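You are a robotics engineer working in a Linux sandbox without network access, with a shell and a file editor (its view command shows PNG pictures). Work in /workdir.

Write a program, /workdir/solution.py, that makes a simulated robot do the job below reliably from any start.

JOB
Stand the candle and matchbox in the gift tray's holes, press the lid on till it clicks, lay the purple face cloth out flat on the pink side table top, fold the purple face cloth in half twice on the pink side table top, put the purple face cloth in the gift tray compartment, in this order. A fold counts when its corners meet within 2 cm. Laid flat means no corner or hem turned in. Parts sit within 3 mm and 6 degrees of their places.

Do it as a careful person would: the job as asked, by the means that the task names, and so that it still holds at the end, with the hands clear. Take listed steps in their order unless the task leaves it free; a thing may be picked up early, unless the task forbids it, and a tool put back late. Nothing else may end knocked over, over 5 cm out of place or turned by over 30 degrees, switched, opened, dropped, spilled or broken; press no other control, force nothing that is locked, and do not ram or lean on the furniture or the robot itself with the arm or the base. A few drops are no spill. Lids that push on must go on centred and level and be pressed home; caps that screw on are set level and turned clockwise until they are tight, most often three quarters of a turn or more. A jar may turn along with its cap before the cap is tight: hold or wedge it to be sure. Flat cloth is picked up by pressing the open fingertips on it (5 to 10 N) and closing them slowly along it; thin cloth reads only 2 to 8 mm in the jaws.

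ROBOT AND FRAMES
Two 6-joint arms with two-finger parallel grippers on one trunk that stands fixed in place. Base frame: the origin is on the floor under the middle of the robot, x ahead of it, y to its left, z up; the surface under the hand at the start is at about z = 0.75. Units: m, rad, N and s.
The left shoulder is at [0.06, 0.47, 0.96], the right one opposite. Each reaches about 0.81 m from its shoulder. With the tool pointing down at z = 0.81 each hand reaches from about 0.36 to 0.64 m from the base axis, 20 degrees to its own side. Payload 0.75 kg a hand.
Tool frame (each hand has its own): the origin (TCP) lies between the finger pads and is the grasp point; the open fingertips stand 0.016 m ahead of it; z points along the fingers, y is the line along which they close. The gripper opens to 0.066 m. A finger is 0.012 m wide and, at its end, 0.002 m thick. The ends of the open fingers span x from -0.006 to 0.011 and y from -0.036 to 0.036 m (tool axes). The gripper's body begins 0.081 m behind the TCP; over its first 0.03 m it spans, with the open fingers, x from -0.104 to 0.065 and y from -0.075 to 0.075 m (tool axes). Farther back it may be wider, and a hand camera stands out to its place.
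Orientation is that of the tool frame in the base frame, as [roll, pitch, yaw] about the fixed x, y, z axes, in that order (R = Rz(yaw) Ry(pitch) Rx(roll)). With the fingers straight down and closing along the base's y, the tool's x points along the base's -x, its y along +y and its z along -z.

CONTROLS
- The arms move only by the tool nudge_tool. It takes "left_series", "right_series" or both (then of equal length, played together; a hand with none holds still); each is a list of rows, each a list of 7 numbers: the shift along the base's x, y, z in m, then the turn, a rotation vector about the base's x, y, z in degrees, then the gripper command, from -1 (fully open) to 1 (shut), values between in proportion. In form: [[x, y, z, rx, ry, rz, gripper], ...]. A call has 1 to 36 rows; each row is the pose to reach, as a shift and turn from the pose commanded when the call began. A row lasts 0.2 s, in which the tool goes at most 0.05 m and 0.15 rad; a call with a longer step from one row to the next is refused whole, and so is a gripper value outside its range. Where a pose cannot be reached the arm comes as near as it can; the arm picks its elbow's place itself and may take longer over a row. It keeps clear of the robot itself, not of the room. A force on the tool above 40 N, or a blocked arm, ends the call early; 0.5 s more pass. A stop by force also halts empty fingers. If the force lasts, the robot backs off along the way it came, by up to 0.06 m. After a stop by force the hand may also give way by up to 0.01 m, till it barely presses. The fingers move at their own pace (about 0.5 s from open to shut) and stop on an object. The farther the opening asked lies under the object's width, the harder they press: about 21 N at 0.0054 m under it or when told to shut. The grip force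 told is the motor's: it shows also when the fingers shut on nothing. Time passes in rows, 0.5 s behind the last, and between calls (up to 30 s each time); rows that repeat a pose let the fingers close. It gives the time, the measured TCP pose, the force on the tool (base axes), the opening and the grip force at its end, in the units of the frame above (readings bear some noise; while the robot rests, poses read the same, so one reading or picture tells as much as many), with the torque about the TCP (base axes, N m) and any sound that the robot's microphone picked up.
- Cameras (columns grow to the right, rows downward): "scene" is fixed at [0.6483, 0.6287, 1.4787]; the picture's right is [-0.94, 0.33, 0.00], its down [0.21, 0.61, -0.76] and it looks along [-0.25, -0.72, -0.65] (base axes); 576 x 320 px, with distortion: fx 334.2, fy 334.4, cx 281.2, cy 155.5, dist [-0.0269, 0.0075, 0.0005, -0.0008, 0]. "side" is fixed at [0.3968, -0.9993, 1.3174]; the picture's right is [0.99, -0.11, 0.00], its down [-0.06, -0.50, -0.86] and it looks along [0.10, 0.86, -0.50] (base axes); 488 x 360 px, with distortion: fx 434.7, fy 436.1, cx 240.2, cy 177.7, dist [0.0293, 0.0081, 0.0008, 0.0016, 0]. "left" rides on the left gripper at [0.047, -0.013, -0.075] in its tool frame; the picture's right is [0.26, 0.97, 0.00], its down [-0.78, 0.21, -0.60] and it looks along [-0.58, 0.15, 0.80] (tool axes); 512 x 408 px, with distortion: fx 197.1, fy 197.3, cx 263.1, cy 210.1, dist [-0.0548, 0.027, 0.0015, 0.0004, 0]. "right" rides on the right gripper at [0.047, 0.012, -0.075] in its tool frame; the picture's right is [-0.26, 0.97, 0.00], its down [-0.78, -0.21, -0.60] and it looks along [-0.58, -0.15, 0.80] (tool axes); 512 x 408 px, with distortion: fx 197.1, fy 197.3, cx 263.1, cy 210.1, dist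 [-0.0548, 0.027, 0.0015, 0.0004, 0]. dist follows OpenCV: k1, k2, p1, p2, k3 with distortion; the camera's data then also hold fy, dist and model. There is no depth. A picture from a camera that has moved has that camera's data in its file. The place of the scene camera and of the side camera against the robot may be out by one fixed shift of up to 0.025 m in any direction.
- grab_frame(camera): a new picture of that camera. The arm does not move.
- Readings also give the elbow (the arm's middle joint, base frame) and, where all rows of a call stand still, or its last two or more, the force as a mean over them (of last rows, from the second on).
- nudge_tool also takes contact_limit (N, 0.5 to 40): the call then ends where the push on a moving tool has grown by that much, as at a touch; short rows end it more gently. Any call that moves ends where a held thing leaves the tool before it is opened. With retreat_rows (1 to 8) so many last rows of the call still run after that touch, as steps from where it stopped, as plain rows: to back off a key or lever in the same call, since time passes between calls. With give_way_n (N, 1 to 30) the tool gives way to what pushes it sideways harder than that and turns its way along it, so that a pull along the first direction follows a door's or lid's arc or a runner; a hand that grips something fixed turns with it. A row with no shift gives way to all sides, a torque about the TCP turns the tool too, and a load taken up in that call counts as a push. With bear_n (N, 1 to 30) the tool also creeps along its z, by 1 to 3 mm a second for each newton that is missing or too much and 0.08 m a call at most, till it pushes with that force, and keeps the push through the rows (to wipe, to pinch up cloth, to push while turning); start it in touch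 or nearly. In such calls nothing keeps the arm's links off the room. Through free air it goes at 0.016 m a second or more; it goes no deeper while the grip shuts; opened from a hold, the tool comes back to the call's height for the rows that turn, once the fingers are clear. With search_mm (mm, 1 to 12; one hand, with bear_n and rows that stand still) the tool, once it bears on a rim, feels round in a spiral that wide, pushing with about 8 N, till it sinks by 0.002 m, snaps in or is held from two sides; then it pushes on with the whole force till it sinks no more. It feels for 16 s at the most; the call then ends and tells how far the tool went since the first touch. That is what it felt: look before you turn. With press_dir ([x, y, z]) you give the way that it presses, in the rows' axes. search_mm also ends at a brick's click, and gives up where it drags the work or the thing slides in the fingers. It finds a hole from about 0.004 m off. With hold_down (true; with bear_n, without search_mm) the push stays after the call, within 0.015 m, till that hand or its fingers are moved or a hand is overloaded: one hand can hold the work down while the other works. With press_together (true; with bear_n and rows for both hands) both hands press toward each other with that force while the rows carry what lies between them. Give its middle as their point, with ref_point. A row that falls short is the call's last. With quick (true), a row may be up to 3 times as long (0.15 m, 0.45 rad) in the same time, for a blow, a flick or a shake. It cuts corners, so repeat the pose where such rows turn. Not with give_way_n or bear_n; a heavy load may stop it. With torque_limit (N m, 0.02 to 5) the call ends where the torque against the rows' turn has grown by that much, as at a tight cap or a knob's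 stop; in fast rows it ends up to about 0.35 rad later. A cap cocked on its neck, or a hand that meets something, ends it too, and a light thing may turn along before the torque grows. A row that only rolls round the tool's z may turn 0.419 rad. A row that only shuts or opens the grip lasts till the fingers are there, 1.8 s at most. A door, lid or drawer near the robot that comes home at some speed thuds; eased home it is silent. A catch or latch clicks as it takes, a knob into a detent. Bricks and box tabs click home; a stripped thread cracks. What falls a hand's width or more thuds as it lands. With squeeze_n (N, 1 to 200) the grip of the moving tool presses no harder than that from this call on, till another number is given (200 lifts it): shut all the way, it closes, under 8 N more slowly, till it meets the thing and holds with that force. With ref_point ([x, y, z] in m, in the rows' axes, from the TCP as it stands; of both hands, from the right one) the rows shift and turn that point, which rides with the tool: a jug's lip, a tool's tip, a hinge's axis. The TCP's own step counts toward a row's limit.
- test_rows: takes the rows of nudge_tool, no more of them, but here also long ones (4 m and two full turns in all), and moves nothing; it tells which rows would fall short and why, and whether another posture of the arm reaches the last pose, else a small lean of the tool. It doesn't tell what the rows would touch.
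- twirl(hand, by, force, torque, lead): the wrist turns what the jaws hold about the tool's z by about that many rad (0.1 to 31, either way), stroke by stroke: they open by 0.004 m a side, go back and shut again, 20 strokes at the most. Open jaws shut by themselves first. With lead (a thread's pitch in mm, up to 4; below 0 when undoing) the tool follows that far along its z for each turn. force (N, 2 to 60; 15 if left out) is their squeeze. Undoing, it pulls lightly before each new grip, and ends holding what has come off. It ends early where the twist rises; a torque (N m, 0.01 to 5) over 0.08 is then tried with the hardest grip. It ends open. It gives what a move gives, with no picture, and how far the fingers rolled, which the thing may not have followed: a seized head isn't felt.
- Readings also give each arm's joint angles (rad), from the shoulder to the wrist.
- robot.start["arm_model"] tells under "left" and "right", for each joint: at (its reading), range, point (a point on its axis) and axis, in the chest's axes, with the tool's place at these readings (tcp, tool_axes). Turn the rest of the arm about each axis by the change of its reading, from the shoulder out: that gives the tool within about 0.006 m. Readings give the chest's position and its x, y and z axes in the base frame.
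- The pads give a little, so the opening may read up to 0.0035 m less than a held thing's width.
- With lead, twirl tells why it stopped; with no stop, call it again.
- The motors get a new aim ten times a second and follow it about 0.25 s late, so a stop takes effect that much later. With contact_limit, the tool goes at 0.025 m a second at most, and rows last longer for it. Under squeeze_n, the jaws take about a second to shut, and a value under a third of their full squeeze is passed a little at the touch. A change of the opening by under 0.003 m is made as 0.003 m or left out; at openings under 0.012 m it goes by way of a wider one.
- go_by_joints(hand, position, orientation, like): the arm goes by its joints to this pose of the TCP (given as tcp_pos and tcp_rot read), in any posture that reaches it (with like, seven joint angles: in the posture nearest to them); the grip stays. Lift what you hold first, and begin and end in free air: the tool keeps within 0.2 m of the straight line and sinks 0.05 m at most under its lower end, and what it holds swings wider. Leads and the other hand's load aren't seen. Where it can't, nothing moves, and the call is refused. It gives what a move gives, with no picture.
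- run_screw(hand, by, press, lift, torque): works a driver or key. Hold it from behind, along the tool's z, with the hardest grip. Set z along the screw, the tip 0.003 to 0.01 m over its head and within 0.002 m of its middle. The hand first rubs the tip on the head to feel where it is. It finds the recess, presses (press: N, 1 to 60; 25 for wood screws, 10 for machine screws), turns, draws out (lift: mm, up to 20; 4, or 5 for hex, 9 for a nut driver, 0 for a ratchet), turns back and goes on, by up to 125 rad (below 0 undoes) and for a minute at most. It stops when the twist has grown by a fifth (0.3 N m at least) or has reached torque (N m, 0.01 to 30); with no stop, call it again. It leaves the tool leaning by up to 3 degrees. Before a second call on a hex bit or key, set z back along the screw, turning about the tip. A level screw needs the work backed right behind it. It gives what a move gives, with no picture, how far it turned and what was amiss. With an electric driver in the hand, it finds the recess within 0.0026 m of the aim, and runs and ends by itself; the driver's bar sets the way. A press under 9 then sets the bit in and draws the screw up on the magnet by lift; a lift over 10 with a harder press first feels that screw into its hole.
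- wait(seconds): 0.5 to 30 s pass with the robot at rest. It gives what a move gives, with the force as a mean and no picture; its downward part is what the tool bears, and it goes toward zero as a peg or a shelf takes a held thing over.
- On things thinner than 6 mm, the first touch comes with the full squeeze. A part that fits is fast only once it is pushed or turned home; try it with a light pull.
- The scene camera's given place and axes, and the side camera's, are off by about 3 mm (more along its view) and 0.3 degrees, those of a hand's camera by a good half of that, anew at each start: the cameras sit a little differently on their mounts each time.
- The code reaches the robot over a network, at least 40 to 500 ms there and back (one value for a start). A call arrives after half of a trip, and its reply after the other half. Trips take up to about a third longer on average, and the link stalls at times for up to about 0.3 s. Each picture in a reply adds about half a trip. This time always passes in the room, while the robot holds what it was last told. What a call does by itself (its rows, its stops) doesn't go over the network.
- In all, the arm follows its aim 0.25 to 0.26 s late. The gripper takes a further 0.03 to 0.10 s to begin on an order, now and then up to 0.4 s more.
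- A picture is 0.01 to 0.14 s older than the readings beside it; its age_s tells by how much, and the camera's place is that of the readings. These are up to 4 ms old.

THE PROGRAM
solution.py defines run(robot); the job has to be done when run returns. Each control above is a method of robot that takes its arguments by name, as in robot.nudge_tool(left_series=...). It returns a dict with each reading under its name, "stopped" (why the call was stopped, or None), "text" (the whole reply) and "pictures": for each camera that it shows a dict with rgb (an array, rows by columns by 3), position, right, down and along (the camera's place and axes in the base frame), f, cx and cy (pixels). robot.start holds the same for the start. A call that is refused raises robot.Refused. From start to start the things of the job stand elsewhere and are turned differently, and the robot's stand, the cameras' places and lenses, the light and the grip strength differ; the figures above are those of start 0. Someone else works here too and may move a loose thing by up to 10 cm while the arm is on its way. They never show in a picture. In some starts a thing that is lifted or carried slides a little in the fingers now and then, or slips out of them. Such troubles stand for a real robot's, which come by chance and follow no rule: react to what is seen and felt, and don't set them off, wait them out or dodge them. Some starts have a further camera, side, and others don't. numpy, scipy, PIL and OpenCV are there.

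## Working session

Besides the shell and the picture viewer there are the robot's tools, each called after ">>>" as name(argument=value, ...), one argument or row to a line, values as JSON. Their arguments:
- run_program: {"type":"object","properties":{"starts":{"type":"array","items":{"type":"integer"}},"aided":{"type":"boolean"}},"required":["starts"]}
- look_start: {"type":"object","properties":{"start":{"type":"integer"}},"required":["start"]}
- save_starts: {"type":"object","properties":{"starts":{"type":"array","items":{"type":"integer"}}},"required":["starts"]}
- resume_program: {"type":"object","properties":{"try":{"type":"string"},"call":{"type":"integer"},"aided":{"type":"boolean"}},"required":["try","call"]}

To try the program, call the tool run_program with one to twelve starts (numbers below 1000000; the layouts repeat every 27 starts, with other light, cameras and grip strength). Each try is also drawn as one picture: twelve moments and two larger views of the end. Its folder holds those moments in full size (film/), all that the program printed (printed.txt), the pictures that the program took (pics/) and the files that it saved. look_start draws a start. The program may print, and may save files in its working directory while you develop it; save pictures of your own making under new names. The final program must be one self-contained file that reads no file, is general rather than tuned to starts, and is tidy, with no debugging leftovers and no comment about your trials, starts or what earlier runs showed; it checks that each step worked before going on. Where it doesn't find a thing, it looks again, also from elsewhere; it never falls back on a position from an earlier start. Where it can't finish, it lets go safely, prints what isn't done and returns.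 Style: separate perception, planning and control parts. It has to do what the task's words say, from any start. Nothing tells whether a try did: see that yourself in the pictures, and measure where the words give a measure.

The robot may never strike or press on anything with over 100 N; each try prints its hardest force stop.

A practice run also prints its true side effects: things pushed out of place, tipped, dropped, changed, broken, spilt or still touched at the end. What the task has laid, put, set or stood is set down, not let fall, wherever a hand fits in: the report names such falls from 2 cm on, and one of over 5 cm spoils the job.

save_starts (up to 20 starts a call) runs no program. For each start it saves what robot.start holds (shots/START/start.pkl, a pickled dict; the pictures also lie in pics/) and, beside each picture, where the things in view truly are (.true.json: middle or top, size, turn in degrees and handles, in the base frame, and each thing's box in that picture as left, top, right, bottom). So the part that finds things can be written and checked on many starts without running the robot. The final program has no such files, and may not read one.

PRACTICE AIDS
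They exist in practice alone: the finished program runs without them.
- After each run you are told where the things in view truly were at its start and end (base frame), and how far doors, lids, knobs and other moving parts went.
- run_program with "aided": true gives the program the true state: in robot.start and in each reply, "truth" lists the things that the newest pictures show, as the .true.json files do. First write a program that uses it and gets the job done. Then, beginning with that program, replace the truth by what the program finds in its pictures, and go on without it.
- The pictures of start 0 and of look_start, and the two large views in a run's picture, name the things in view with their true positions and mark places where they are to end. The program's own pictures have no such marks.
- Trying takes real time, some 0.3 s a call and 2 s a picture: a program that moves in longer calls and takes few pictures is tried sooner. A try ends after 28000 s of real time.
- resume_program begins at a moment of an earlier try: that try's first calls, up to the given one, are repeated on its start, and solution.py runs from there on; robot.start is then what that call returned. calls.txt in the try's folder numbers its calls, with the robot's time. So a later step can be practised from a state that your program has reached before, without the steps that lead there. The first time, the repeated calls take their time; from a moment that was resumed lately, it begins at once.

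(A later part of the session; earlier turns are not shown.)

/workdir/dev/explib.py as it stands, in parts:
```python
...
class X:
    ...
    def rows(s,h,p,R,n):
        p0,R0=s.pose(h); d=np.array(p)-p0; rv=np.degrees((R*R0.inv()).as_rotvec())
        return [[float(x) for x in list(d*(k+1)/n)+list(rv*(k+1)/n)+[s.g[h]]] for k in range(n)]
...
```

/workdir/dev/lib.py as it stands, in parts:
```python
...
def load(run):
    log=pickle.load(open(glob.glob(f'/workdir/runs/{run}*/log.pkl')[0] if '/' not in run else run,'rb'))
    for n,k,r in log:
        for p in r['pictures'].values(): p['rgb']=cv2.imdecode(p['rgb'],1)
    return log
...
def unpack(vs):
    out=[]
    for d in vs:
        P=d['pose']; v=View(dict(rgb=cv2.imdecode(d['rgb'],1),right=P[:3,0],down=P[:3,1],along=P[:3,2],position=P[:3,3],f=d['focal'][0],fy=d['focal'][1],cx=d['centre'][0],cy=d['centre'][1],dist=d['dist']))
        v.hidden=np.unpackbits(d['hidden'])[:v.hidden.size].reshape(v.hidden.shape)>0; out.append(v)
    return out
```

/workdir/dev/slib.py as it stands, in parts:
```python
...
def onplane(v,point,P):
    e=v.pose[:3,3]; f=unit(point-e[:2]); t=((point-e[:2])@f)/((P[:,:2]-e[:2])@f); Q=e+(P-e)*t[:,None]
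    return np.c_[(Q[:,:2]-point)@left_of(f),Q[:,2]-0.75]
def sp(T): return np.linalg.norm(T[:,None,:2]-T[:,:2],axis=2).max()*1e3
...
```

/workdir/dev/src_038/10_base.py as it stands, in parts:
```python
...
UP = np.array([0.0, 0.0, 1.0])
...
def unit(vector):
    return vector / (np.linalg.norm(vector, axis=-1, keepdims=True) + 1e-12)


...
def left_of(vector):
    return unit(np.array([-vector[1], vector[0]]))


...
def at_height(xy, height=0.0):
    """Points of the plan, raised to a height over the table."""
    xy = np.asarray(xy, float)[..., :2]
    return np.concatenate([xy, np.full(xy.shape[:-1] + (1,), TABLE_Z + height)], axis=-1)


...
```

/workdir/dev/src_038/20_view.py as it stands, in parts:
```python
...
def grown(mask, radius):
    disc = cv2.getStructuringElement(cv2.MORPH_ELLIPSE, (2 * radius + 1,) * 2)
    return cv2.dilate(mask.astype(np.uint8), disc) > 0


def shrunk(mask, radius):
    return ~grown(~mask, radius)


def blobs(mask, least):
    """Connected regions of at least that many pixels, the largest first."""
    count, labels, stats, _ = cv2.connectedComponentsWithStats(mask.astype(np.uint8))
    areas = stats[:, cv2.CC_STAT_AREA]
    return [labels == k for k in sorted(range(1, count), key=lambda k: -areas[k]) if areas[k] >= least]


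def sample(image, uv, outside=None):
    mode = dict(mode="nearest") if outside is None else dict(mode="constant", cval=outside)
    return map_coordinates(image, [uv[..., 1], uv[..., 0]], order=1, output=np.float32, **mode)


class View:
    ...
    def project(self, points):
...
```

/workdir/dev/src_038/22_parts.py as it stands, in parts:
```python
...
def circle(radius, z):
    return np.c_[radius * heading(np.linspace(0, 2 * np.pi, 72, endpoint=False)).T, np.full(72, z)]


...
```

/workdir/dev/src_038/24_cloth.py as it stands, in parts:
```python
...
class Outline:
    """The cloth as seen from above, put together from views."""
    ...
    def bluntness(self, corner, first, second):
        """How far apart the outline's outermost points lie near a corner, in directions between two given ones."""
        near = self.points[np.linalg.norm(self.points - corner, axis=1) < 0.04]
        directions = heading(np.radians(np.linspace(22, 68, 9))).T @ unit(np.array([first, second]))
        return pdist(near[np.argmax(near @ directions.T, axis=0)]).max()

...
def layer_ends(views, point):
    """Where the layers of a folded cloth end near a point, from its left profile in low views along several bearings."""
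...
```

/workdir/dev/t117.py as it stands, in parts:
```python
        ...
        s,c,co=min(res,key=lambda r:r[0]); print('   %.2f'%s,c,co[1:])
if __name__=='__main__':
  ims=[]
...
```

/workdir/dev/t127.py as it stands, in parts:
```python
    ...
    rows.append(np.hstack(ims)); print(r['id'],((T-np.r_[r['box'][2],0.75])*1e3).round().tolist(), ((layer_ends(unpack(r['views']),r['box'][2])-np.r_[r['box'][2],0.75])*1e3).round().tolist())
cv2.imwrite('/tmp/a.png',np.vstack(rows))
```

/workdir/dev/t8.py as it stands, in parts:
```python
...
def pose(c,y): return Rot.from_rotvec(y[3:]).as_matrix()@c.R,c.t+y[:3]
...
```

```bash
cd /workdir; ls dev/folds*.pkl; cat > dev/t130.py <<'E'
exec(open('/workdir/dev/slib.py').read())
R=sum([pickle.load(open(f,'rb')) for f in sorted(glob.glob('/workdir/dev/folds*.pkl'))],[]); out=[]
for r in R:
    V=unpack(r['views']); T=r['T']; e=layer_ends(V,r['box'][2]); b=r['slid']['box']; o=Outline.__new__(Outline); o.points=r['slid']['points']
    if len(e)<2: continue
    top=r['slid']['misfit']<0.011 and np.linalg.norm(b[2]-b[1])<0.1465 and o.bluntness(b[2],b[2]-b[1],b[2]-b[3])<0.0143
    pk=e+np.outer(e[:,2]>e[:,2].max()-0.004,[0.005,-0.002,0]); est=max(sp(e)-2,sp(pk))
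    out.append(dict(id=r['id'],true=sp(T),est=est,top=top,e=e,T=T))
pickle.dump(out,open('/workdir/dev/d130.pkl','wb'))
print(len(out),sum(o['top'] for o in out),sum(o['top'] and o['est']<13 for o in out))
for o in sorted(out,key=lambda o:o['est']-o['true']):
    if o['est']<16 and o['true']-o['est']>3.5:
        T=o['T']; print(o['id'],'top' if o['top'] else '   ','%.0f est %.0f'%(o['true'],o['est']),' '.join('%d,%d@%d'%(*np.round((T[k,:2]-T[2,:2])*1e3),T[k,2]*1e3-750) for k in (3,0,1)),'|',' '.join('%d,%d@%d'%(*np.round((x[:2]-o['e'][np.argmin(o['e'][:,2]),:2])*1e3),x[2]*1e3-750) for x in o['e'][np.argsort(o['e'][:,2])]))
E
python3 dev/t130.py
```

```text
dev/folds.pkl
dev/folds2.pkl
dev/folds3.pkl
dev/folds5.pkl
136 76 44
038s141.41 top 25 est 5 -3,5@10 -6,7@15 -24,-6@21 | 0,0@6 -4,5@15
038s136.15     27 est 12 3,-4@9 1,23@6 -2,14@18 | 0,0@9 0,0@9 -3,-10@20
037s122.36 top 30 est 14 3,6@10 9,3@20 -20,9@19 | 0,0@0 3,5@5 3,5@7 9,3@16 9,3@16
030s81.8     30 est 14 3,2@10 -6,29@4 -5,16@22 | 0,0@3 0,0@4 0,-11@23
038s141.33     28 est 14 0,-5@13 -9,22@4 -7,11@20 | 0,0@4 0,0@5 1,-10@22
038s137.8     18 est 4 -3,-7@10 -13,8@11 -7,1@15 | 0,0@8 -5,-2@23
030s90.8     21 est 7 1,-2@14 -12,10@22 1,-6@22 | 0,0@7 -7,6@20
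036s119.6     24 est 12 -1,1@11 -6,23@3 -4,14@18 | 0,0@5 1,-8@21
029s74.19     16 est 5 0,-5@13 -6,-2@27 1,-16@27 | 0,0@8 0,0@8 -1,-5@13 -5,0@25
038s141.7     26 est 15 -4,7@7 -7,25@10 -19,13@25 | 0,0@10 0,0@10 -9,-13@23
037s130.14 top 14 est 6 14,-3@3 14,-1@10 9,-7@23 | 0,0@7 1,1@15 -1,1@19 -6,-2@26
037s122.68 top 20 est 12 -3,-1@8 -4,14@8 -12,16@16 | 0,0@4 -1,7@10 -10,10@18
038s132.6     20 est 13 -1,-5@11 -12,12@14 -6,-2@24 | 0,0@8 -7,8@14 -5,-1@24 -5,-1@25
030s87.8 top 11 est 5 -8,8@9 -7,7@15 -9,4@21 | 0,0@6 -7,1@21
038s135.43 top 17 est 11 -1,-3@9 -8,12@9 -12,9@18 | 0,0@6 -6,9@13 -10,7@23
038s140.7 top 16 est 10 1,1@9 -4,14@18 -13,1@21 | 0,0@10 -1,12@20 -1,12@20
038s132.39 top 14 est 9 1,-8@10 -6,4@17 -6,-4@25 | 0,0@8 0,0@8 -6,4@18 -7,-2@26 -7,-2@26
038s135.21 top 21 est 16 13,0@3 -7,6@10 -6,1@40 | 0,0@6 0,0@7 -12,11@23 -16,0@39
038s131.7 top 11 est 6 1,-5@10 0,6@16 -6,1@23 | 0,0@5 0,0@6 1,5@16 1,5@16 -5,1@23
036s84.27     15 est 10 -10,4@8 1,2@9 2,-5@17 | 0,0@6 2,2@13 2,2@13 3,-5@22 3,-5@22
038s138.6 top 20 est 15 5,-3@8 0,10@13 -15,-3@30 | 0,0@6 0,10@14 0,10@15 -13,-1@28
038s142.40 top 8 est 4 3,-5@12 1,-1@18 -5,-4@27 | 0,0@4 0,0@5 1,-2@17 -5,-2@26 -5,-2@26
037s121.7     16 est 12 -1,2@8 6,9@13 -5,15@17 | 0,0@7 6,10@15 -3,13@21
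038s138.25 top 13 est 9 -6,-2@11 0,9@18 -9,9@24 | 0,0@8 2,8@19 2,8@20 -4,8@26
036s84.17     16 est 13 -1,3@10 4,16@20 -3,8@26 | 0,0@9 8,10@22 8,10@22 1,5@27
```

```bash
cd /workdir; cat > dev/t131.py <<'E'
exec(open('/workdir/dev/slib.py').read())
R=sum([pickle.load(open(f,'rb')) for f in sorted(glob.glob('/workdir/dev/folds*.pkl'))],[]); ids=sys.argv[1:]; rows=[]
for r in R:
    if r['id'] not in ids: continue
    ims=[]; T=r['T']; point=r['box'][2]
    for v in unpack(r['views']):
        out=left_of(point-v.pose[:2,3]); u=np.arange(0.03,-0.065,-0.0003); z=np.arange(0.052,-0.008,-0.0003)
        uv=v.project(at_height(point+u[None,:,None]*out)+z[:,None,None]*UP).astype(np.float32)
        im=cv2.remap(v.rgb[...,::-1],uv[...,0],uv[...,1],cv2.INTER_CUBIC)
        for k,p in enumerate(onplane(v,point,T)): cv2.circle(im,(int((0.03-p[0])/0.0003),int((0.052-p[1])/0.0003)),2,[(0,0,255),(0,255,0),(255,255,0),(0,255,255)][k],-1)
        ims.append(im)
    v=unpack(r['top'])[0]; g=np.stack(np.meshgrid(np.arange(-0.08,0.02,0.0005),np.arange(0.02,-0.08,-0.0005)),-1)
    uv=v.project(at_height(point+g,0.018)).astype(np.float32); im=cv2.remap(v.rgb[...,::-1],uv[...,0],uv[...,1],cv2.INTER_CUBIC); ims.append(im)
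    row=np.hstack(ims); cv2.putText(row,r['id'],(3,14),0,0.5,(255,255,255),1); rows.append(row)
cv2.imwrite('/tmp/a.png',np.vstack(rows))
E
python3 dev/t131.py 038s141.41 037s122.36 038s140.7 038s135.43 038s138.6 038s131.7 037s130.14
```

```text
(no output)
```

View /tmp/a.png

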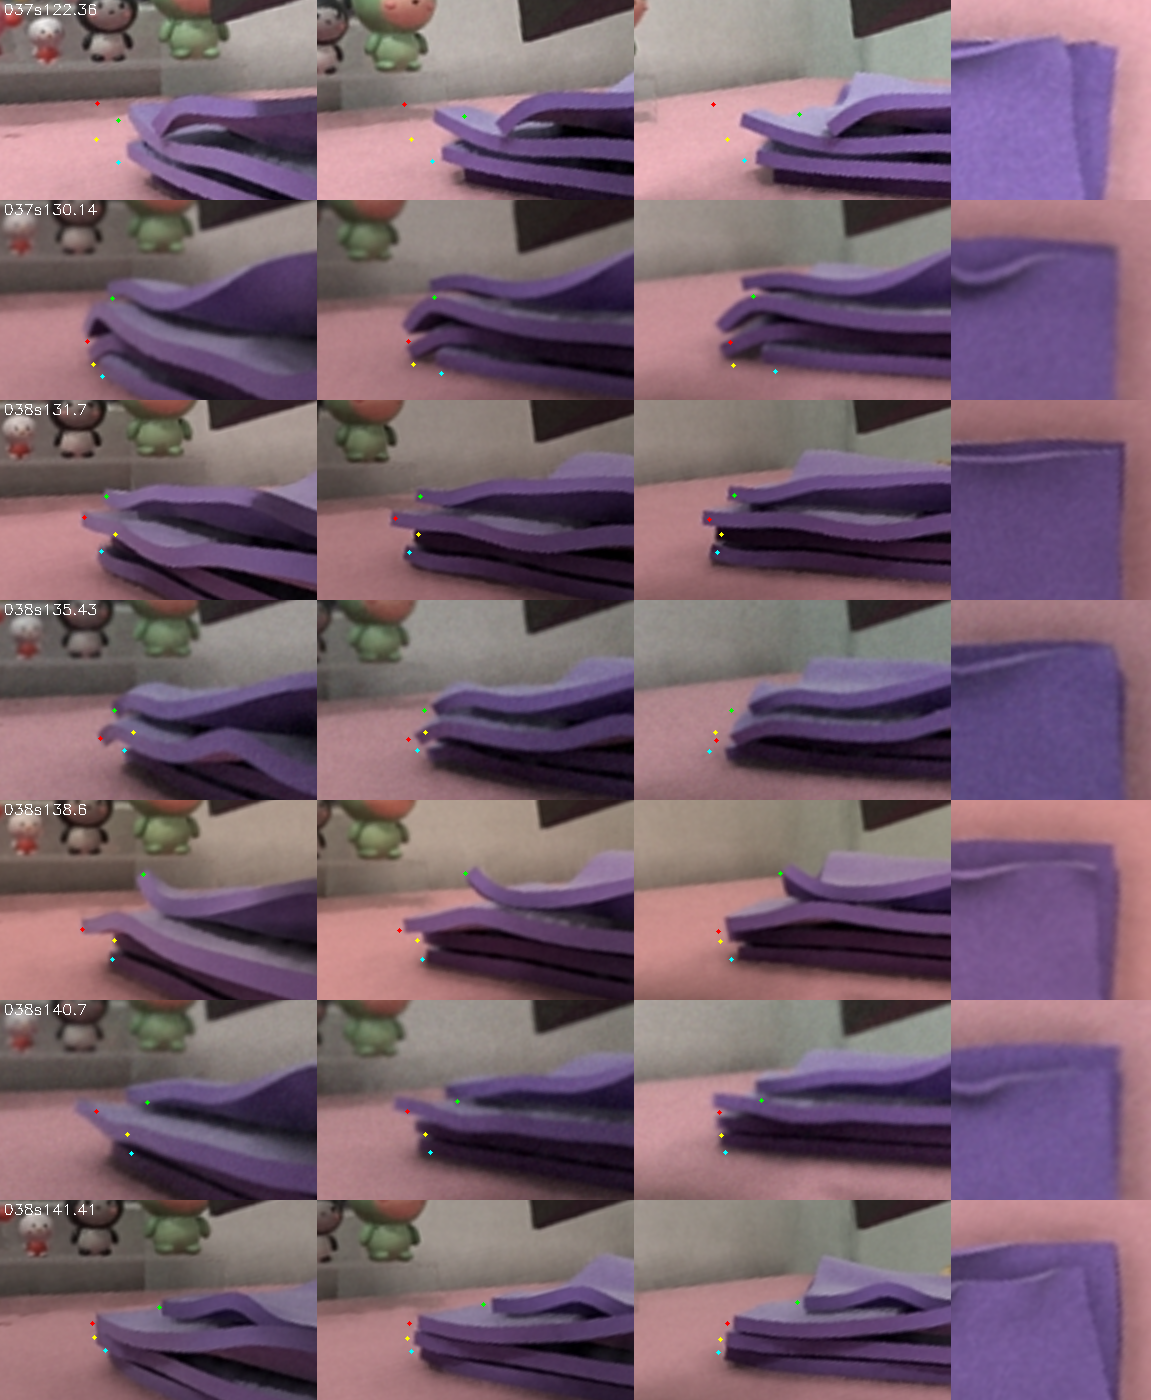

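```bash
cd /workdir; grep -n "colour" dev/src/20_view.py | head; sed -n '/^class View/,/^class [A-UW-Z]/p' dev/src/20_view.py | head -70; cat > dev/t132.py <<'E'
exec(open('/workdir/dev/slib.py').read())
R=sum([pickle.load(open(f,'rb')) for f in sorted(glob.glob('/workdir/dev/folds*.pkl'))],[]); out=[]
reach, heights = np.arange(0.03, -0.045, -0.0005), np.arange(-0.012, 0.052, 0.0005)
for r in R:
    V=unpack(r['views']); T=r['T']; point=r['box'][2]; b=r['slid']['box']; o=Outline.__new__(Outline); o.points=r['slid']['points']; C=[]; N=[]; Q=[]
    for v in V:
        n=left_of(point-v.pose[:2,3]); uv=v.project(at_height(point+reach[:,None]*n)+heights[:,None,None]*UP); C.append([sample(c,uv) for c in v.colour]); N.append(n); Q.append(onplane(v,point,T))
    out.append(dict(id=r['id'],T=T,point=point,C=np.float32(C),N=np.array(N),Q=np.array(Q),mis=r['slid']['misfit']*1e3,far=np.linalg.norm(b[2]-b[1])*1e3,blunt=o.bluntness(b[2],b[2]-b[1],b[2]-b[3])*1e3,packed=r['packed']['T'] if 'packed' in r else None))
pickle.dump(out,open('/workdir/dev/d132.pkl','wb'))
rows=[]
for o in out:
    if o['id'] in '038s141.41 037s122.36 038s140.7 038s135.43 038s138.6 038s131.7 037s130.14'.split():
        rows.append(np.hstack([cv2.applyColorMap(np.uint8(np.clip(c[1][::-1]/0.7,0,1)*255),cv2.COLORMAP_TURBO) for c in o['C']]))
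cv2.imwrite('/tmp/a.png',cv2.resize(np.vstack(rows),None,fx=1.6,fy=1.6))
E
python3 dev/t132.py
```

```text
41:    """A picture with its camera: projection, colour classes and edge search."""
51:        self.colour = np.array([np.log(red / green), np.log(blue / green), np.log((red + green + blue) / 3)])
52:        tint, warmth = np.tensordot([[1, 1.3], [1, -1]], self.colour[:2] - PINK[:, None, None], 1)
55:            self.colour[:2] += (PINK - np.median(self.colour[:2, table], axis=1))[:, None, None]
56:            self.colour[2] -= np.median(self.colour[2, table])
58:            self.colour[2] -= np.log(160)
59:        redness, blueness, light = self.colour
60:        self.colour = np.array([redness, blueness, light, (PINK[1] - blueness) * np.exp(light)], np.float32)
111:        """The strongest colour step near each point, along its normal, and whether there is one.
120:                             for channel in self.colour])
class View:
    """A picture with its camera: projection, colour classes and edge search."""

    def __init__(self, picture):
        self.rgb = np.asarray(picture["rgb"])
        self.pose = camera_pose(picture)
        self.focal = np.array([picture["f"], picture.get("fy", picture["f"])])
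        self.centre = np.array([picture["cx"], picture["cy"]])
        self.distortion = np.array(picture.get("dist", np.zeros(5)), float)
        self.hidden = self.covered = self.table = np.zeros(self.rgb.shape[:2], bool)
        red, green, blue = cv2.split(cv2.GaussianBlur(self.rgb.astype(np.float32), (0, 0), 0.7) + 6)
        self.colour = np.array([np.log(red / green), np.log(blue / green), np.log((red + green + blue) / 3)])
        tint, warmth = np.tensordot([[1, 1.3], [1, -1]], self.colour[:2] - PINK[:, None, None], 1)
        table = (np.abs(tint) < 0.15) & (np.abs(warmth) < 0.38) & (red > 90)
        if table.mean() > 0.03:
            self.colour[:2] += (PINK - np.median(self.colour[:2, table], axis=1))[:, None, None]
            self.colour[2] -= np.median(self.colour[2, table])
        else:
            self.colour[2] -= np.log(160)
        redness, blueness, light = self.colour
        self.colour = np.array([redness, blueness, light, (PINK[1] - blueness) * np.exp(light)], np.float32)
        self.dark = light < -1.2
        self.pink = (np.hypot(redness - PINK[0], blueness - PINK[1]) < 0.115) & (light > -0.95)
        self.yellow = (blueness < -0.2) & (redness > 0) & (light > -1.5)
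        self.gold = (blueness < -0.5) & (redness > 0)
        self.wax = (np.hypot(redness - 0.07, blueness - 0.13) < 0.085) & ~self.dark
        brown = (redness > 0.17) & (np.abs(blueness + 0.1) < 0.12) & (light < -0.6) & ~self.pink
        self.card = brown | (redness < -0.1)
        self.purple = (blueness - redness > 0.0) & (blueness > 0.2) & (redness > 0.04)

    def project(self, points):
        local = carry(invert(self.pose), points)
        x, y = np.moveaxis(local[..., :2] / np.maximum(local[..., 2:], 1e-3), -1, 0)
        k1, k2, p1, p2, k3 = self.distortion
        r2 = np.minimum(x * x + y * y, 3.5)
        radial = 1 + r2 * (k1 + r2 * (k2 + r2 * k3))
        bent = np.stack([x * radial + 2 * p1 * x * y + p2 * (r2 + 2 * x * x),
                         y * radial + 2 * p2 * x * y + p1 * (r2 + 2 * y * y)], axis=-1)
        return np.clip(bent * self.focal + self.centre, -5000, 5000)

    def ground(self, uv, height=0.0):
        """Where the rays through these pixels meet a level plane over the table."""
        matrix = np.array([[self.focal[0], 0, self.centre[0]], [0, self.focal[1], self.centre[1]], [0, 0, 1]])
        flat = cv2.undistortPointsIter(np.asarray(uv, float).reshape(-1, 1, 2), matrix, self.distortion,
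                                       None, None, (cv2.TERM_CRITERIA_COUNT, 20, 0))[:, 0]
        rays = np.c_[flat, np.ones(len(flat))] @ self.pose[:3, :3].T
        return self.pose[:3, 3] + rays * (TABLE_Z + height - self.pose[2, 3]) / np.minimum(rays[:, 2:], -1e-3)

    def sees(self, points):
        return sample(self.hidden, self.project(points), outside=1) < 0.5

    def region(self, outline):
        """Mask of the pixels inside a closed outline in space."""
        ends = np.roll(outline, -1, axis=0)
        dense = np.concatenate([np.linspace(a, b, 24, endpoint=False) for a, b in zip(outline, ends)])
        mask = np.zeros(self.hidden.shape, np.uint8)
        return cv2.fillPoly(mask, [np.round(self.project(dense)).astype(np.int32)], 1) > 0

    def slopes(self, points, normals):
        """How far each point's image moves along its normal, per metre along x, y and z."""
        moved = self.project(points[:, None] + 1e-5 * np.eye(3)) - self.project(points)[:, None]
        return np.einsum("nkj,nj->nk", moved, normals) / 1e-5

    def normals(self, points, tangents, outwards):
        """Image normals of edges, pointing to the given side."""
        uv = self.project(points)
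        along = unit(self.project(points + 1e-4 * tangents) - uv)
        normals = np.c_[along[:, 1], -along[:, 0]]
        return normals * np.sign(np.sum((self.project(points + 1e-4 * outwards) - uv) * normals, axis=1))[:, None]
```

View /tmp/a.png

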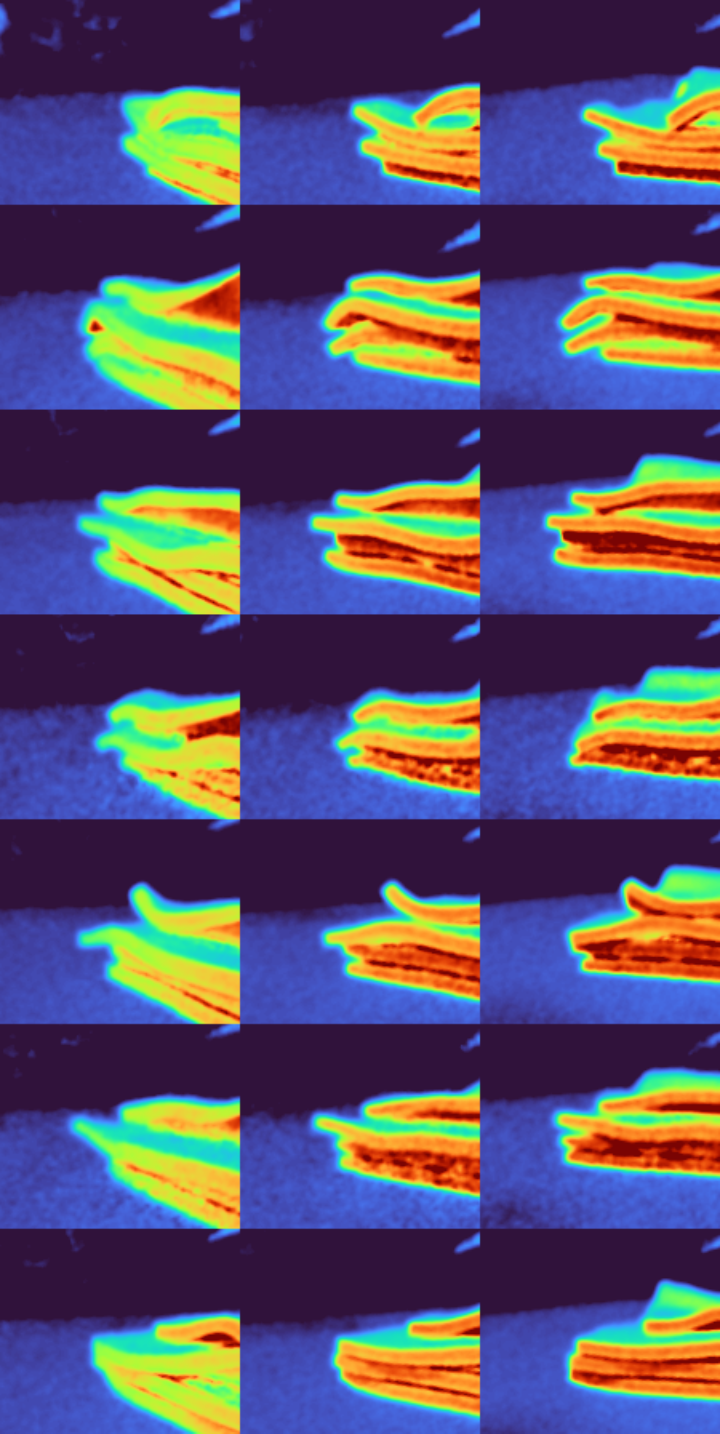

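```bash
cd /workdir; cat > dev/t133.py <<'E'
exec(open('/workdir/dev/slib.py').read())
D=pickle.load(open('/workdir/dev/d132.pkl','rb'))
reach, heights = np.arange(0.03, -0.045, -0.0005), np.arange(-0.012, 0.052, 0.0005)
S=np.array([((o['packed'][[0,1,3],:2]-o['packed'][2,:2])-(o['T'][[0,1,3],:2]-o['T'][2,:2]))*1e3 for o in D if o['packed'] is not None and o['id'][:3]>='036'])
rng=np.random.default_rng(0); sh=rng.multivariate_normal(S.mean(0).ravel(),np.cov(S.reshape(-1,6).T),1500).reshape(-1,3,2)
def prob(d):
    P=np.concatenate([d+sh,np.zeros((len(sh),1,2))],1); return (np.linalg.norm(P[:,:,None]-P[:,None],axis=3).max((1,2))>20).mean()
for o in D:
    o['true']=sp(o['T']); o['d']=(o['T'][[0,1,3],:2]-o['T'][2,:2])*1e3; o['p']=prob(o['d']) if o['true']<=20 else 1.0
    o['top']=o['mis']<11 and o['far']<146.5 and o['blunt']<14.3
def ends(o,thr,win=9,lam=1.0,deep=0.032,signs=(1,-1),look=5,back=3,big=None):
    P=[]
    for c,t in zip(o['C'],thr):
        red,blue=c[:2]; f=blobs(grown(shrunk((blue>t)&(blue>red-0.04),1),1),100)
        if not f: return np.zeros((0,3))
        m=f[0] if (t<0.2 if big is None else big) else np.any(f,axis=0); P.append(np.where(m.any(1),reach[m.argmax(1)],-0.06))
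    pr=gaussian_filter1d(np.mean(P,0),1.0); rows=[]
    for sign in signs:
        s=pr+sign*lam*heights; pk=(s==maximum_filter1d(s,win))&(pr>pr.max()-deep); rows+=list(np.flatnonzero(pk[4:-4])+4-back*sign)
    return np.c_[np.linalg.lstsq(o['N'],maximum_filter1d(P,look,axis=1)[:,rows],rcond=None)[0].T,heights[rows]]
def est(e,slip=(0.005,-0.002,0),k=2):
    if len(e)<2: return 99
    return max(sp(e)-k,sp(e+np.outer(e[:,2]>e[:,2].max()-0.004,slip)))
def report(name,E):
    E=np.array(E); top=np.array([o['top'] for o in D]); p=np.array([o['p'] for o in D]); t=np.array([o['true'] for o in D]); m=top&(t<32)
    order=np.argsort(np.where(top,E,99)); cum=np.cumsum(p[order])
    print('%-34s'%name,'err %.1f±%.1f min %.0f'%((E-t)[m&(E<40)].mean(),(E-t)[m&(E<40)].std(),(E-t)[m].min()),'|',' '.join('%d:%.1f%%(%.1f)'%(n,100*cum[n-1]/n,E[order][n-1]) for n in (25,32,38,44,50,56)))
if __name__=='__main__':
    print(len(S),S.mean(0).round(1).ravel(),S.std(0).round(1).ravel())
    report('truth',[max(sp(o['T'])-2,sp(np.r_[o['d']+S.mean(0),[[0,0]]]/1e3)) for o in D])
    base=[ends(o,[0.12]*3) for o in D]; report('now',map(est,base) and [est(e) for e in base])
    for thr in ([0.2]*3,[0.25]*3,[0.3]*3,[0.27,0.33,0.35],[0.3,0.36,0.38],[0.33,0.38,0.4],[0.33]*3,[0.36]*3):
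        E=[ends(o,thr) for o in D]; report(str(thr),[est(e) for e in E]); report('   union',[max(est(e),est(b)) for e,b in zip(E,base)])
E
python3 dev/t133.py
```

```text
34 [-1.9  1.2  2.9 -1.3 -1.8  2.1] [1.3 2.5 3.2 3.7 1.4 2.6]
truth                              err 0.9±2.1 min -2 | 25:0.4%(12.4) 32:0.9%(13.5) 38:1.3%(14.5) 44:2.0%(15.0) 50:2.5%(15.7) 56:3.5%(16.7)
now                                err -1.8±3.9 min -20 | 25:5.7%(10.5) 32:5.1%(11.4) 38:5.4%(12.1) 44:6.0%(13.0) 50:7.5%(13.6) 56:7.8%(14.1)
[0.2, 0.2, 0.2]                    err -1.6±4.0 min -21 | 25:5.8%(10.7) 32:4.7%(11.7) 38:5.5%(12.1) 44:5.9%(13.2) 50:6.9%(13.6) 56:7.1%(14.4)
   union                           err -1.3±4.1 min -20 | 25:5.7%(10.8) 32:4.8%(11.7) 38:6.2%(12.3) 44:5.9%(13.4) 50:7.0%(13.8) 56:7.3%(14.6)
[0.25, 0.25, 0.25]                 err -1.4±3.4 min -15 | 25:4.6%(10.7) 32:4.1%(11.8) 38:4.7%(12.3) 44:5.5%(12.6) 50:5.4%(14.0) 56:7.5%(14.7)
   union                           err -0.9±3.4 min -15 | 25:1.8%(11.4) 32:3.2%(12.0) 38:3.5%(12.3) 44:3.7%(13.5) 50:4.9%(14.1) 56:6.3%(15.0)
[0.3, 0.3, 0.3]                    err 1.2±7.2 min -14 | 25:5.5%(11.4) 32:5.0%(12.8) 38:5.1%(13.1) 44:6.8%(14.4) 50:10.9%(15.8) 56:12.7%(16.9)
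   union                           err 1.8±6.9 min -14 | 25:3.2%(11.7) 32:3.4%(12.8) 38:5.0%(13.9) 44:6.5%(14.9) 50:9.9%(15.9) 56:13.2%(17.4)
[0.27, 0.33, 0.35]                 err -0.8±4.0 min -15 | 25:4.6%(11.6) 32:5.4%(12.3) 38:5.0%(12.7) 44:4.9%(13.3) 50:4.9%(13.9) 56:9.9%(14.9)
   union                           err -0.6±3.8 min -15 | 25:2.4%(11.7) 32:3.7%(12.4) 38:3.5%(12.8) 44:4.9%(13.6) 50:4.9%(14.0) 56:7.7%(15.0)
[0.3, 0.36, 0.38]                  err 1.8±7.1 min -13 | 25:4.3%(11.9) 32:5.4%(12.7) 38:5.3%(13.5) 44:9.0%(14.7) 50:11.4%(15.9) 56:13.1%(17.1)
   union                           err 2.1±7.0 min -13 | 25:1.9%(12.3) 32:3.5%(13.2) 38:5.1%(13.9) 44:7.3%(15.1) 50:10.0%(15.9) 56:13.1%(17.1)
[0.33, 0.38, 0.4]                  err 5.3±10.0 min -11 | 25:10.5%(13.7) 32:13.0%(16.2) 38:17.0%(18.0) 44:18.0%(19.6) 50:20.1%(23.4) 56:19.7%(26.2)
   union                           err 6.0±9.4 min -11 | 25:8.1%(14.4) 32:11.4%(16.3) 38:15.1%(18.3) 44:15.7%(20.9) 50:20.1%(23.4) 56:19.7%(26.2)
[0.33, 0.33, 0.33]                 err 5.2±10.2 min -12 | 25:10.9%(13.8) 32:15.8%(16.3) 38:17.8%(18.0) 44:19.3%(20.4) 50:20.2%(24.2) 56:19.0%(28.3)
   union                           err 5.9±9.7 min -12 | 25:10.9%(15.1) 32:15.8%(16.6) 38:19.3%(18.8) 44:21.5%(21.5) 50:20.2%(24.2) 56:19.0%(28.3)
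[0.36, 0.36, 0.36]                 err 10.3±9.6 min -12 | 25:21.1%(22.5) 32:17.2%(25.3) 38:15.1%(29.3) 44:15.0%(32.8) 50:16.5%(36.2) 56:15.5%(40.9)
   union                           err 10.6±9.2 min -12 | 25:21.1%(22.5) 32:17.2%(25.3) 38:15.1%(29.3) 44:15.0%(32.8) 50:16.5%(36.2) 56:15.5%(40.9)
```

```bash
cd /workdir; cat > dev/t134.py <<'E'
exec(open('/workdir/dev/t133.py').read().split("if __name__")[0])
from scipy.ndimage import maximum_filter, shift as ndshift
R=sum([pickle.load(open(f,'rb')) for f in sorted(glob.glob('/workdir/dev/folds*.pkl'))],[])
for o,r in zip(D,R): o['eyes']=np.array([v['pose'][:3,3] for v in r['views']])
del R
def feat(B,rad=0.0045,arc=(90,200),cap=0.5):
    B=np.minimum(B,cap); k=np.zeros((31,31),np.uint8)
    for a in np.radians(np.linspace(*arc,24)): k[int(round(15+rad/0.0005*np.sin(a))),int(round(15+rad/0.0005*np.cos(a)))]=1
    return B-cv2.dilate(np.maximum(B,0.0),k,borderType=cv2.BORDER_REPLICATE)
g=np.stack(np.meshgrid(np.arange(-0.04,0.015,0.001),np.arange(-0.04,0.015,0.001),np.arange(0.006,0.046,0.001),indexing='ij'),-1)
def onp(e,point,P):
    f=unit(point-e[:2]); t=((point-e[:2])@f)/((P[...,:2]-e[:2])@f); Q=e+(P-e)*t[...,None]
    return np.stack([(0.03-(Q[...,:2]-point)@left_of(f))/0.0005,(Q[...,2]-0.75+0.012)/0.0005],-1)
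def peaks(o,thr=0.06,tol=3,comb=np.min,clip=0.15,**k):
    P=g+np.r_[o['point'],0.75]; F=[]
    for c,e in zip(o['C'],o['eyes']):
        f=feat(c[1],**k); f=maximum_filter1d(f,tol,axis=0); F.append(sample(f,onp(e,o['point'],P)))
    s=comb(F,axis=0)+0.1*np.mean(F,0); m=(s==maximum_filter(s,9))&(s>thr)
    return g[m],s[m]
if __name__=='__main__':
  rows=[]
  for o in D:
    if o['id'] in '038s141.41 037s122.36 038s140.7 038s135.43 038s138.6 038s131.7 037s130.14'.split():
        rows.append(np.hstack([cv2.applyColorMap(np.uint8(np.clip(feat(c[1])[::-1]/0.3,0,1)*255),cv2.COLORMAP_TURBO) for c in o['C']]))
        p,s=peaks(o,0.03); print(o['id'],' '.join('%d,%d@%d'%tuple(np.round((t-np.r_[o['point'],0.75])*1e3)) for t in o['T'][[2,3,0,1]]),'|',' '.join('%d,%d@%d:%.2f'%(*np.round(a*1e3),b) for a,b in zip(p,s)))
  cv2.imwrite('/tmp/a.png',cv2.resize(np.vstack(rows),None,fx=1.3,fy=1.3))
E
python3 dev/t134.py
```

```text
037s122.36 -1,-5@3 2,1@10 8,-2@20 -21,4@19 | -40,-17@45:0.07 -37,5@22:0.12 -36,0@21:0.11 -29,-16@23:0.06 -6,-8@6:0.25 0,-12@17:0.24 7,-23@13:0.12
037s130.14 -15,5@3 -1,2@3 -1,4@10 -6,-2@23 | -40,-16@45:0.06 -4,-3@26:0.33 1,2@6:0.12 3,0@15:0.27 9,-12@6:0.08
038s131.7 7,-4@5 8,-9@10 7,2@16 1,-3@23 | -39,-16@44:0.08 1,-4@22:0.32 7,-4@6:0.12 7,1@15:0.29 11,-19@20:0.06 13,-15@6:0.04 14,-13@19:0.04
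038s135.43 16,-16@3 15,-19@9 8,-4@9 4,-7@18 | -37,-15@45:0.09 -5,-4@20:0.33 -1,-2@12:0.27 0,-15@20:0.06 2,-15@8:0.05
038s138.6 3,-5@3 8,-8@8 3,5@13 -12,-8@30 | -15,-7@29:0.40 -3,5@15:0.27 4,-10@11:0.05
038s140.7 9,-15@3 10,-14@9 5,-1@18 -4,-14@21 | -6,-8@25:0.33 -2,-20@25:0.05 0,6@21:0.25 8,-17@10:0.03 14,-31@20:0.07
038s141.41 7,-5@5 4,0@10 1,2@15 -17,-11@21 | -21,-11@22:0.27 -2,0@15:0.29
```

View /tmp/a.png

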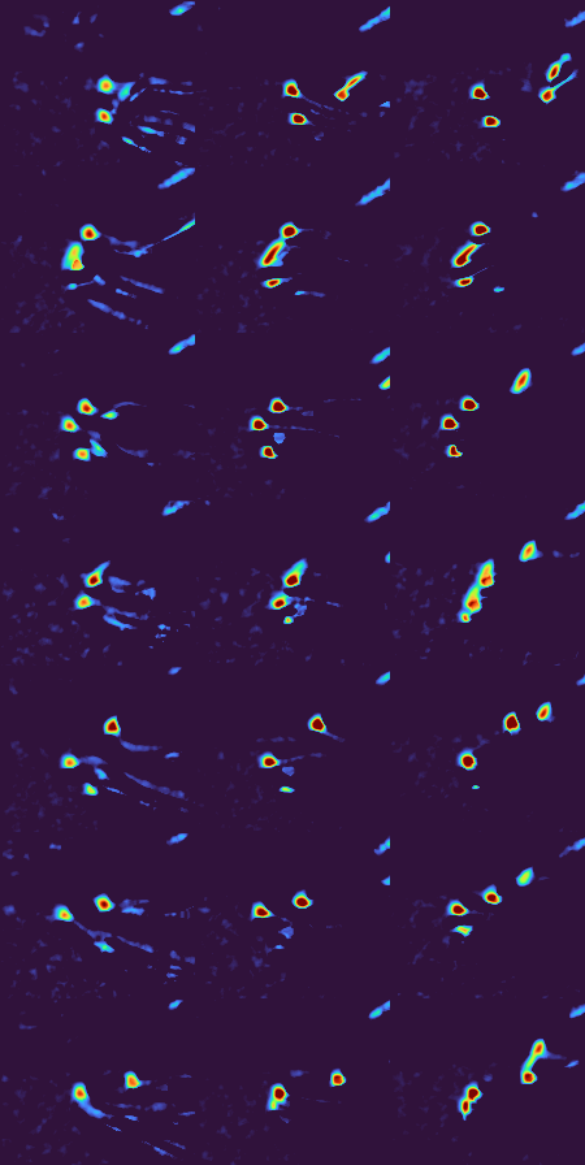

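```bash
cd /workdir; cat > dev/t135.py <<'E'
exec(open('/workdir/dev/t134.py').read().split("\nif __name__")[0])
g=np.stack(np.meshgrid(np.arange(-0.04,0.02,0.001),np.arange(-0.04,0.02,0.001),np.arange(-0.003,0.04,0.001),indexing='ij'),-1)
import multiprocessing as mp
V=dict(up=dict(arc=(90,200)),down=dict(arc=(160,270)),up2=dict(arc=(90,215)),up3=dict(arc=(90,200),rad=0.0035),down3=dict(arc=(160,270),rad=0.0035),mid=dict(arc=(125,235),rad=0.004))
def job(i): cv2.setNumThreads(1); return {k:peaks(D[i],0.05,**v) for k,v in V.items()}
P=mp.Pool(2).map(job,range(len(D))); pickle.dump(P,open('/workdir/dev/d135.pkl','wb'))
E
time python3 dev/t135.py; cat > dev/t136.py <<'E'
exec(open('/workdir/dev/t133.py').read().split("if __name__")[0])
P=pickle.load(open('/workdir/dev/d135.pkl','rb')); base=[ends(o,[0.12]*3) for o in D]
if __name__=='__main__':
  report('now',[est(e) for e in base])
  # offset between the peaks and the silhouette's ends
  for key in P[0]:
    d=[]
    for p,b in zip(P,base):
        for q,s in zip(*p[key]):
            if s>0.2 and len(b): k=np.argmin(np.linalg.norm((b-q-[0.002,0.002,0])*[1,1,2],axis=1)); d.append(b[k]-q)
    print(key,len(d),np.median(d,0).round(4),np.median(np.abs(d-np.median(d,0)),0).round(4))
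  for keys in (['up'],['up2'],['up3'],['up','down'],['up3','down3'],['up','mid','down']):
    for thr in (0.08,0.11,0.14,0.18):
        E=[np.concatenate([p[k][0][p[k][1]>thr] for k in keys]) for p in P]
        if len(keys)>1: report('%s %.2f'%('+'.join(keys),thr),[est(e) for e in E])
        report('%s %.2f union'%('+'.join(keys),thr),[est(np.r_[e+[0.0025,0.0025,0],b]) for e,b in zip(E,base)])
E
python3 dev/t136.py
```

```text
now                                err -1.8±3.9 min -20 | 25:5.7%(10.5) 32:5.1%(11.4) 38:5.4%(12.1) 44:6.0%(13.0) 50:7.5%(13.6) 56:7.8%(14.1)
up 290 [0. 0. 0.] [0. 0. 0.]
down 276 [0. 0. 0.] [0. 0. 0.]
up2 284 [0. 0. 0.] [0. 0. 0.]
up3 273 [0. 0. 0.] [0. 0. 0.]
down3 243 [0. 0. 0.] [0. 0. 0.]
mid 332 [0. 0. 0.] [0. 0. 0.]
up 0.08 union                      err 2.7±4.9 min -7 | 25:1.4%(13.6) 32:2.8%(14.4) 38:4.1%(15.7) 44:5.7%(16.4) 50:8.7%(17.5) 56:10.0%(18.1)
up 0.11 union                      err 1.3±3.5 min -7 | 25:1.2%(13.1) 32:2.1%(14.1) 38:3.2%(14.5) 44:3.9%(15.5) 50:6.3%(16.4) 56:7.2%(17.5)
up 0.14 union                      err 0.3±3.5 min -14 | 25:1.5%(12.6) 32:1.4%(13.6) 38:3.4%(14.2) 44:4.3%(14.5) 50:6.8%(15.4) 56:7.6%(16.2)
up 0.18 union                      err 0.3±3.4 min -14 | 25:1.5%(12.6) 32:1.4%(13.5) 38:3.4%(14.2) 44:4.3%(14.5) 50:6.8%(15.4) 56:8.4%(16.2)
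up2 0.08 union                     err 2.4±3.9 min -7 | 25:2.6%(13.5) 32:2.9%(14.4) 38:4.4%(15.7) 44:8.6%(16.2) 50:8.6%(17.3) 56:10.5%(18.2)
up2 0.11 union                     err 0.7±3.9 min -14 | 25:2.5%(12.7) 32:2.3%(13.8) 38:2.8%(14.4) 44:6.2%(15.3) 50:9.6%(16.0) 56:9.7%(16.4)
up2 0.14 union                     err 0.3±3.4 min -14 | 25:2.5%(12.4) 32:2.3%(13.1) 38:4.2%(14.1) 44:4.3%(14.5) 50:6.7%(15.6) 56:9.9%(16.1)
up2 0.18 union                     err 0.2±3.5 min -14 | 25:3.6%(12.3) 32:3.3%(12.8) 38:4.4%(13.7) 44:4.8%(14.4) 50:6.7%(15.6) 56:9.9%(16.1)
up3 0.08 union                     err 2.7±4.7 min -7 | 25:1.2%(13.5) 32:2.2%(15.0) 38:3.2%(15.7) 44:4.7%(16.2) 50:5.5%(17.3) 56:7.6%(17.8)
up3 0.11 union                     err 1.1±3.3 min -7 | 25:2.3%(13.2) 32:2.4%(13.6) 38:3.0%(14.4) 44:3.9%(15.4) 50:5.1%(16.1) 56:5.9%(17.3)
up3 0.14 union                     err 0.6±3.3 min -11 | 25:2.5%(13.0) 32:2.3%(13.5) 38:4.3%(14.0) 44:5.3%(15.0) 50:5.6%(15.5) 56:6.6%(16.2)
up3 0.18 union                     err 0.3±3.5 min -13 | 25:1.3%(12.9) 32:2.3%(13.4) 38:4.0%(13.7) 44:4.3%(15.0) 50:5.6%(15.4) 56:8.2%(16.2)
up+down 0.08                       err 5.3±5.9 min -3 | 25:2.0%(15.0) 32:3.8%(16.8) 38:6.5%(18.1) 44:9.8%(18.9) 50:10.0%(20.5) 56:10.7%(21.9)
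up+down 0.08 union                 err 5.7±5.8 min -3 | 25:1.9%(15.4) 32:3.9%(17.0) 38:6.7%(18.2) 44:9.5%(19.2) 50:10.6%(20.6) 56:12.5%(22.6)
up+down 0.11                       err 2.0±3.5 min -5 | 25:1.4%(13.2) 32:1.9%(14.3) 38:2.2%(15.0) 44:3.6%(16.2) 50:5.6%(17.1) 56:9.2%(18.2)
up+down 0.11 union                 err 2.6±3.5 min -5 | 25:1.1%(13.7) 32:1.5%(15.0) 38:3.3%(15.7) 44:4.8%(16.4) 50:6.4%(17.6) 56:9.0%(18.4)
up+down 0.14                       err 0.5±3.6 min -16 | 25:0.8%(12.5) 32:1.3%(13.2) 38:5.6%(13.9) 44:6.1%(15.0) 50:6.2%(15.7) 56:6.9%(16.8)
up+down 0.14 union                 err 1.3±3.5 min -14 | 25:1.1%(13.2) 32:1.4%(14.1) 38:3.6%(15.0) 44:5.9%(15.5) 50:6.5%(16.2) 56:6.8%(17.1)
up+down 0.18                       err -0.1±3.5 min -16 | 25:1.1%(12.0) 32:1.1%(12.6) 38:1.7%(13.2) 44:6.0%(14.4) 50:5.8%(15.3) 56:7.3%(16.2)
up+down 0.18 union                 err 0.9±3.5 min -14 | 25:1.4%(13.1) 32:1.4%(13.6) 38:3.7%(14.4) 44:5.7%(15.4) 50:7.2%(16.2) 56:7.2%(16.8)
up3+down3 0.08                     err 4.5±5.7 min -3 | 25:2.0%(15.0) 32:2.5%(15.8) 38:5.7%(17.1) 44:7.9%(18.2) 50:10.8%(19.1) 56:11.9%(19.9)
up3+down3 0.08 union               err 5.0±5.5 min -3 | 25:1.6%(15.4) 32:3.0%(16.6) 38:5.6%(17.6) 44:5.8%(18.4) 50:9.5%(19.4) 56:10.9%(20.6)
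up3+down3 0.11                     err 1.6±3.1 min -4 | 25:0.6%(12.8) 32:1.2%(14.1) 38:2.0%(15.0) 44:2.8%(15.8) 50:5.5%(17.0) 56:6.2%(17.8)
up3+down3 0.11 union               err 2.4±3.2 min -4 | 25:1.1%(13.6) 32:1.7%(15.1) 38:2.0%(16.1) 44:2.8%(16.6) 50:5.5%(17.4) 56:7.0%(18.0)
up3+down3 0.14                     err 0.5±3.1 min -13 | 25:0.6%(12.4) 32:0.8%(13.2) 38:2.5%(13.9) 44:3.2%(14.3) 50:5.4%(15.6) 56:7.1%(16.5)
up3+down3 0.14 union               err 1.4±3.2 min -11 | 25:0.6%(13.3) 32:1.1%(13.9) 38:3.2%(15.1) 44:3.1%(15.7) 50:4.6%(16.5) 56:5.9%(17.2)
up3+down3 0.18                     err -0.3±3.5 min -15 | 25:3.2%(12.1) 32:2.7%(12.9) 38:2.7%(13.6) 44:3.3%(14.3) 50:6.3%(15.1) 56:9.3%(15.6)
up3+down3 0.18 union               err 0.8±3.5 min -13 | 25:1.0%(13.2) 32:3.1%(13.6) 38:3.2%(14.3) 44:4.2%(15.2) 50:5.5%(16.0) 56:7.6%(16.6)
up+mid+down 0.08                   err 5.9±6.0 min -3 | 25:3.4%(15.8) 32:4.8%(17.1) 38:10.0%(18.4) 44:10.9%(19.4) 50:10.5%(20.6) 56:12.5%(22.0)
up+mid+down 0.08 union             err 6.3±5.8 min -3 | 25:3.9%(16.0) 32:5.8%(18.0) 38:7.0%(18.9) 44:9.5%(20.0) 50:10.5%(20.8) 56:12.6%(23.8)
up+mid+down 0.11                   err 2.3±3.6 min -4 | 25:1.4%(13.5) 32:2.0%(14.3) 38:2.2%(15.1) 44:3.7%(16.2) 50:6.5%(17.5) 56:10.6%(18.4)
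up+mid+down 0.11 union             err 2.9±3.5 min -4 | 25:1.5%(14.1) 32:1.5%(15.0) 38:3.3%(15.7) 44:5.2%(16.8) 50:6.7%(18.0) 56:9.3%(18.9)
up+mid+down 0.14                   err 0.8±3.5 min -14 | 25:0.8%(12.6) 32:1.3%(13.5) 38:2.3%(14.3) 44:6.0%(15.1) 50:6.4%(16.0) 56:7.1%(16.8)
up+mid+down 0.14 union             err 1.6±3.5 min -12 | 25:1.2%(13.5) 32:2.3%(14.3) 38:3.6%(15.0) 44:4.0%(15.7) 50:4.8%(16.6) 56:7.3%(17.9)
up+mid+down 0.18                   err 0.2±3.4 min -14 | 25:1.1%(12.2) 32:1.4%(13.2) 38:2.3%(14.1) 44:3.8%(15.0) 50:6.5%(15.5) 56:7.3%(16.5)
up+mid+down 0.18 union             err 1.1±3.4 min -12 | 25:1.1%(13.3) 32:1.4%(13.7) 38:2.3%(14.9) 44:3.7%(15.5) 50:5.4%(16.5) 56:5.6%(17.0)
real	0m14.948s
user	0m28.585s
sys	0m0.238s
```

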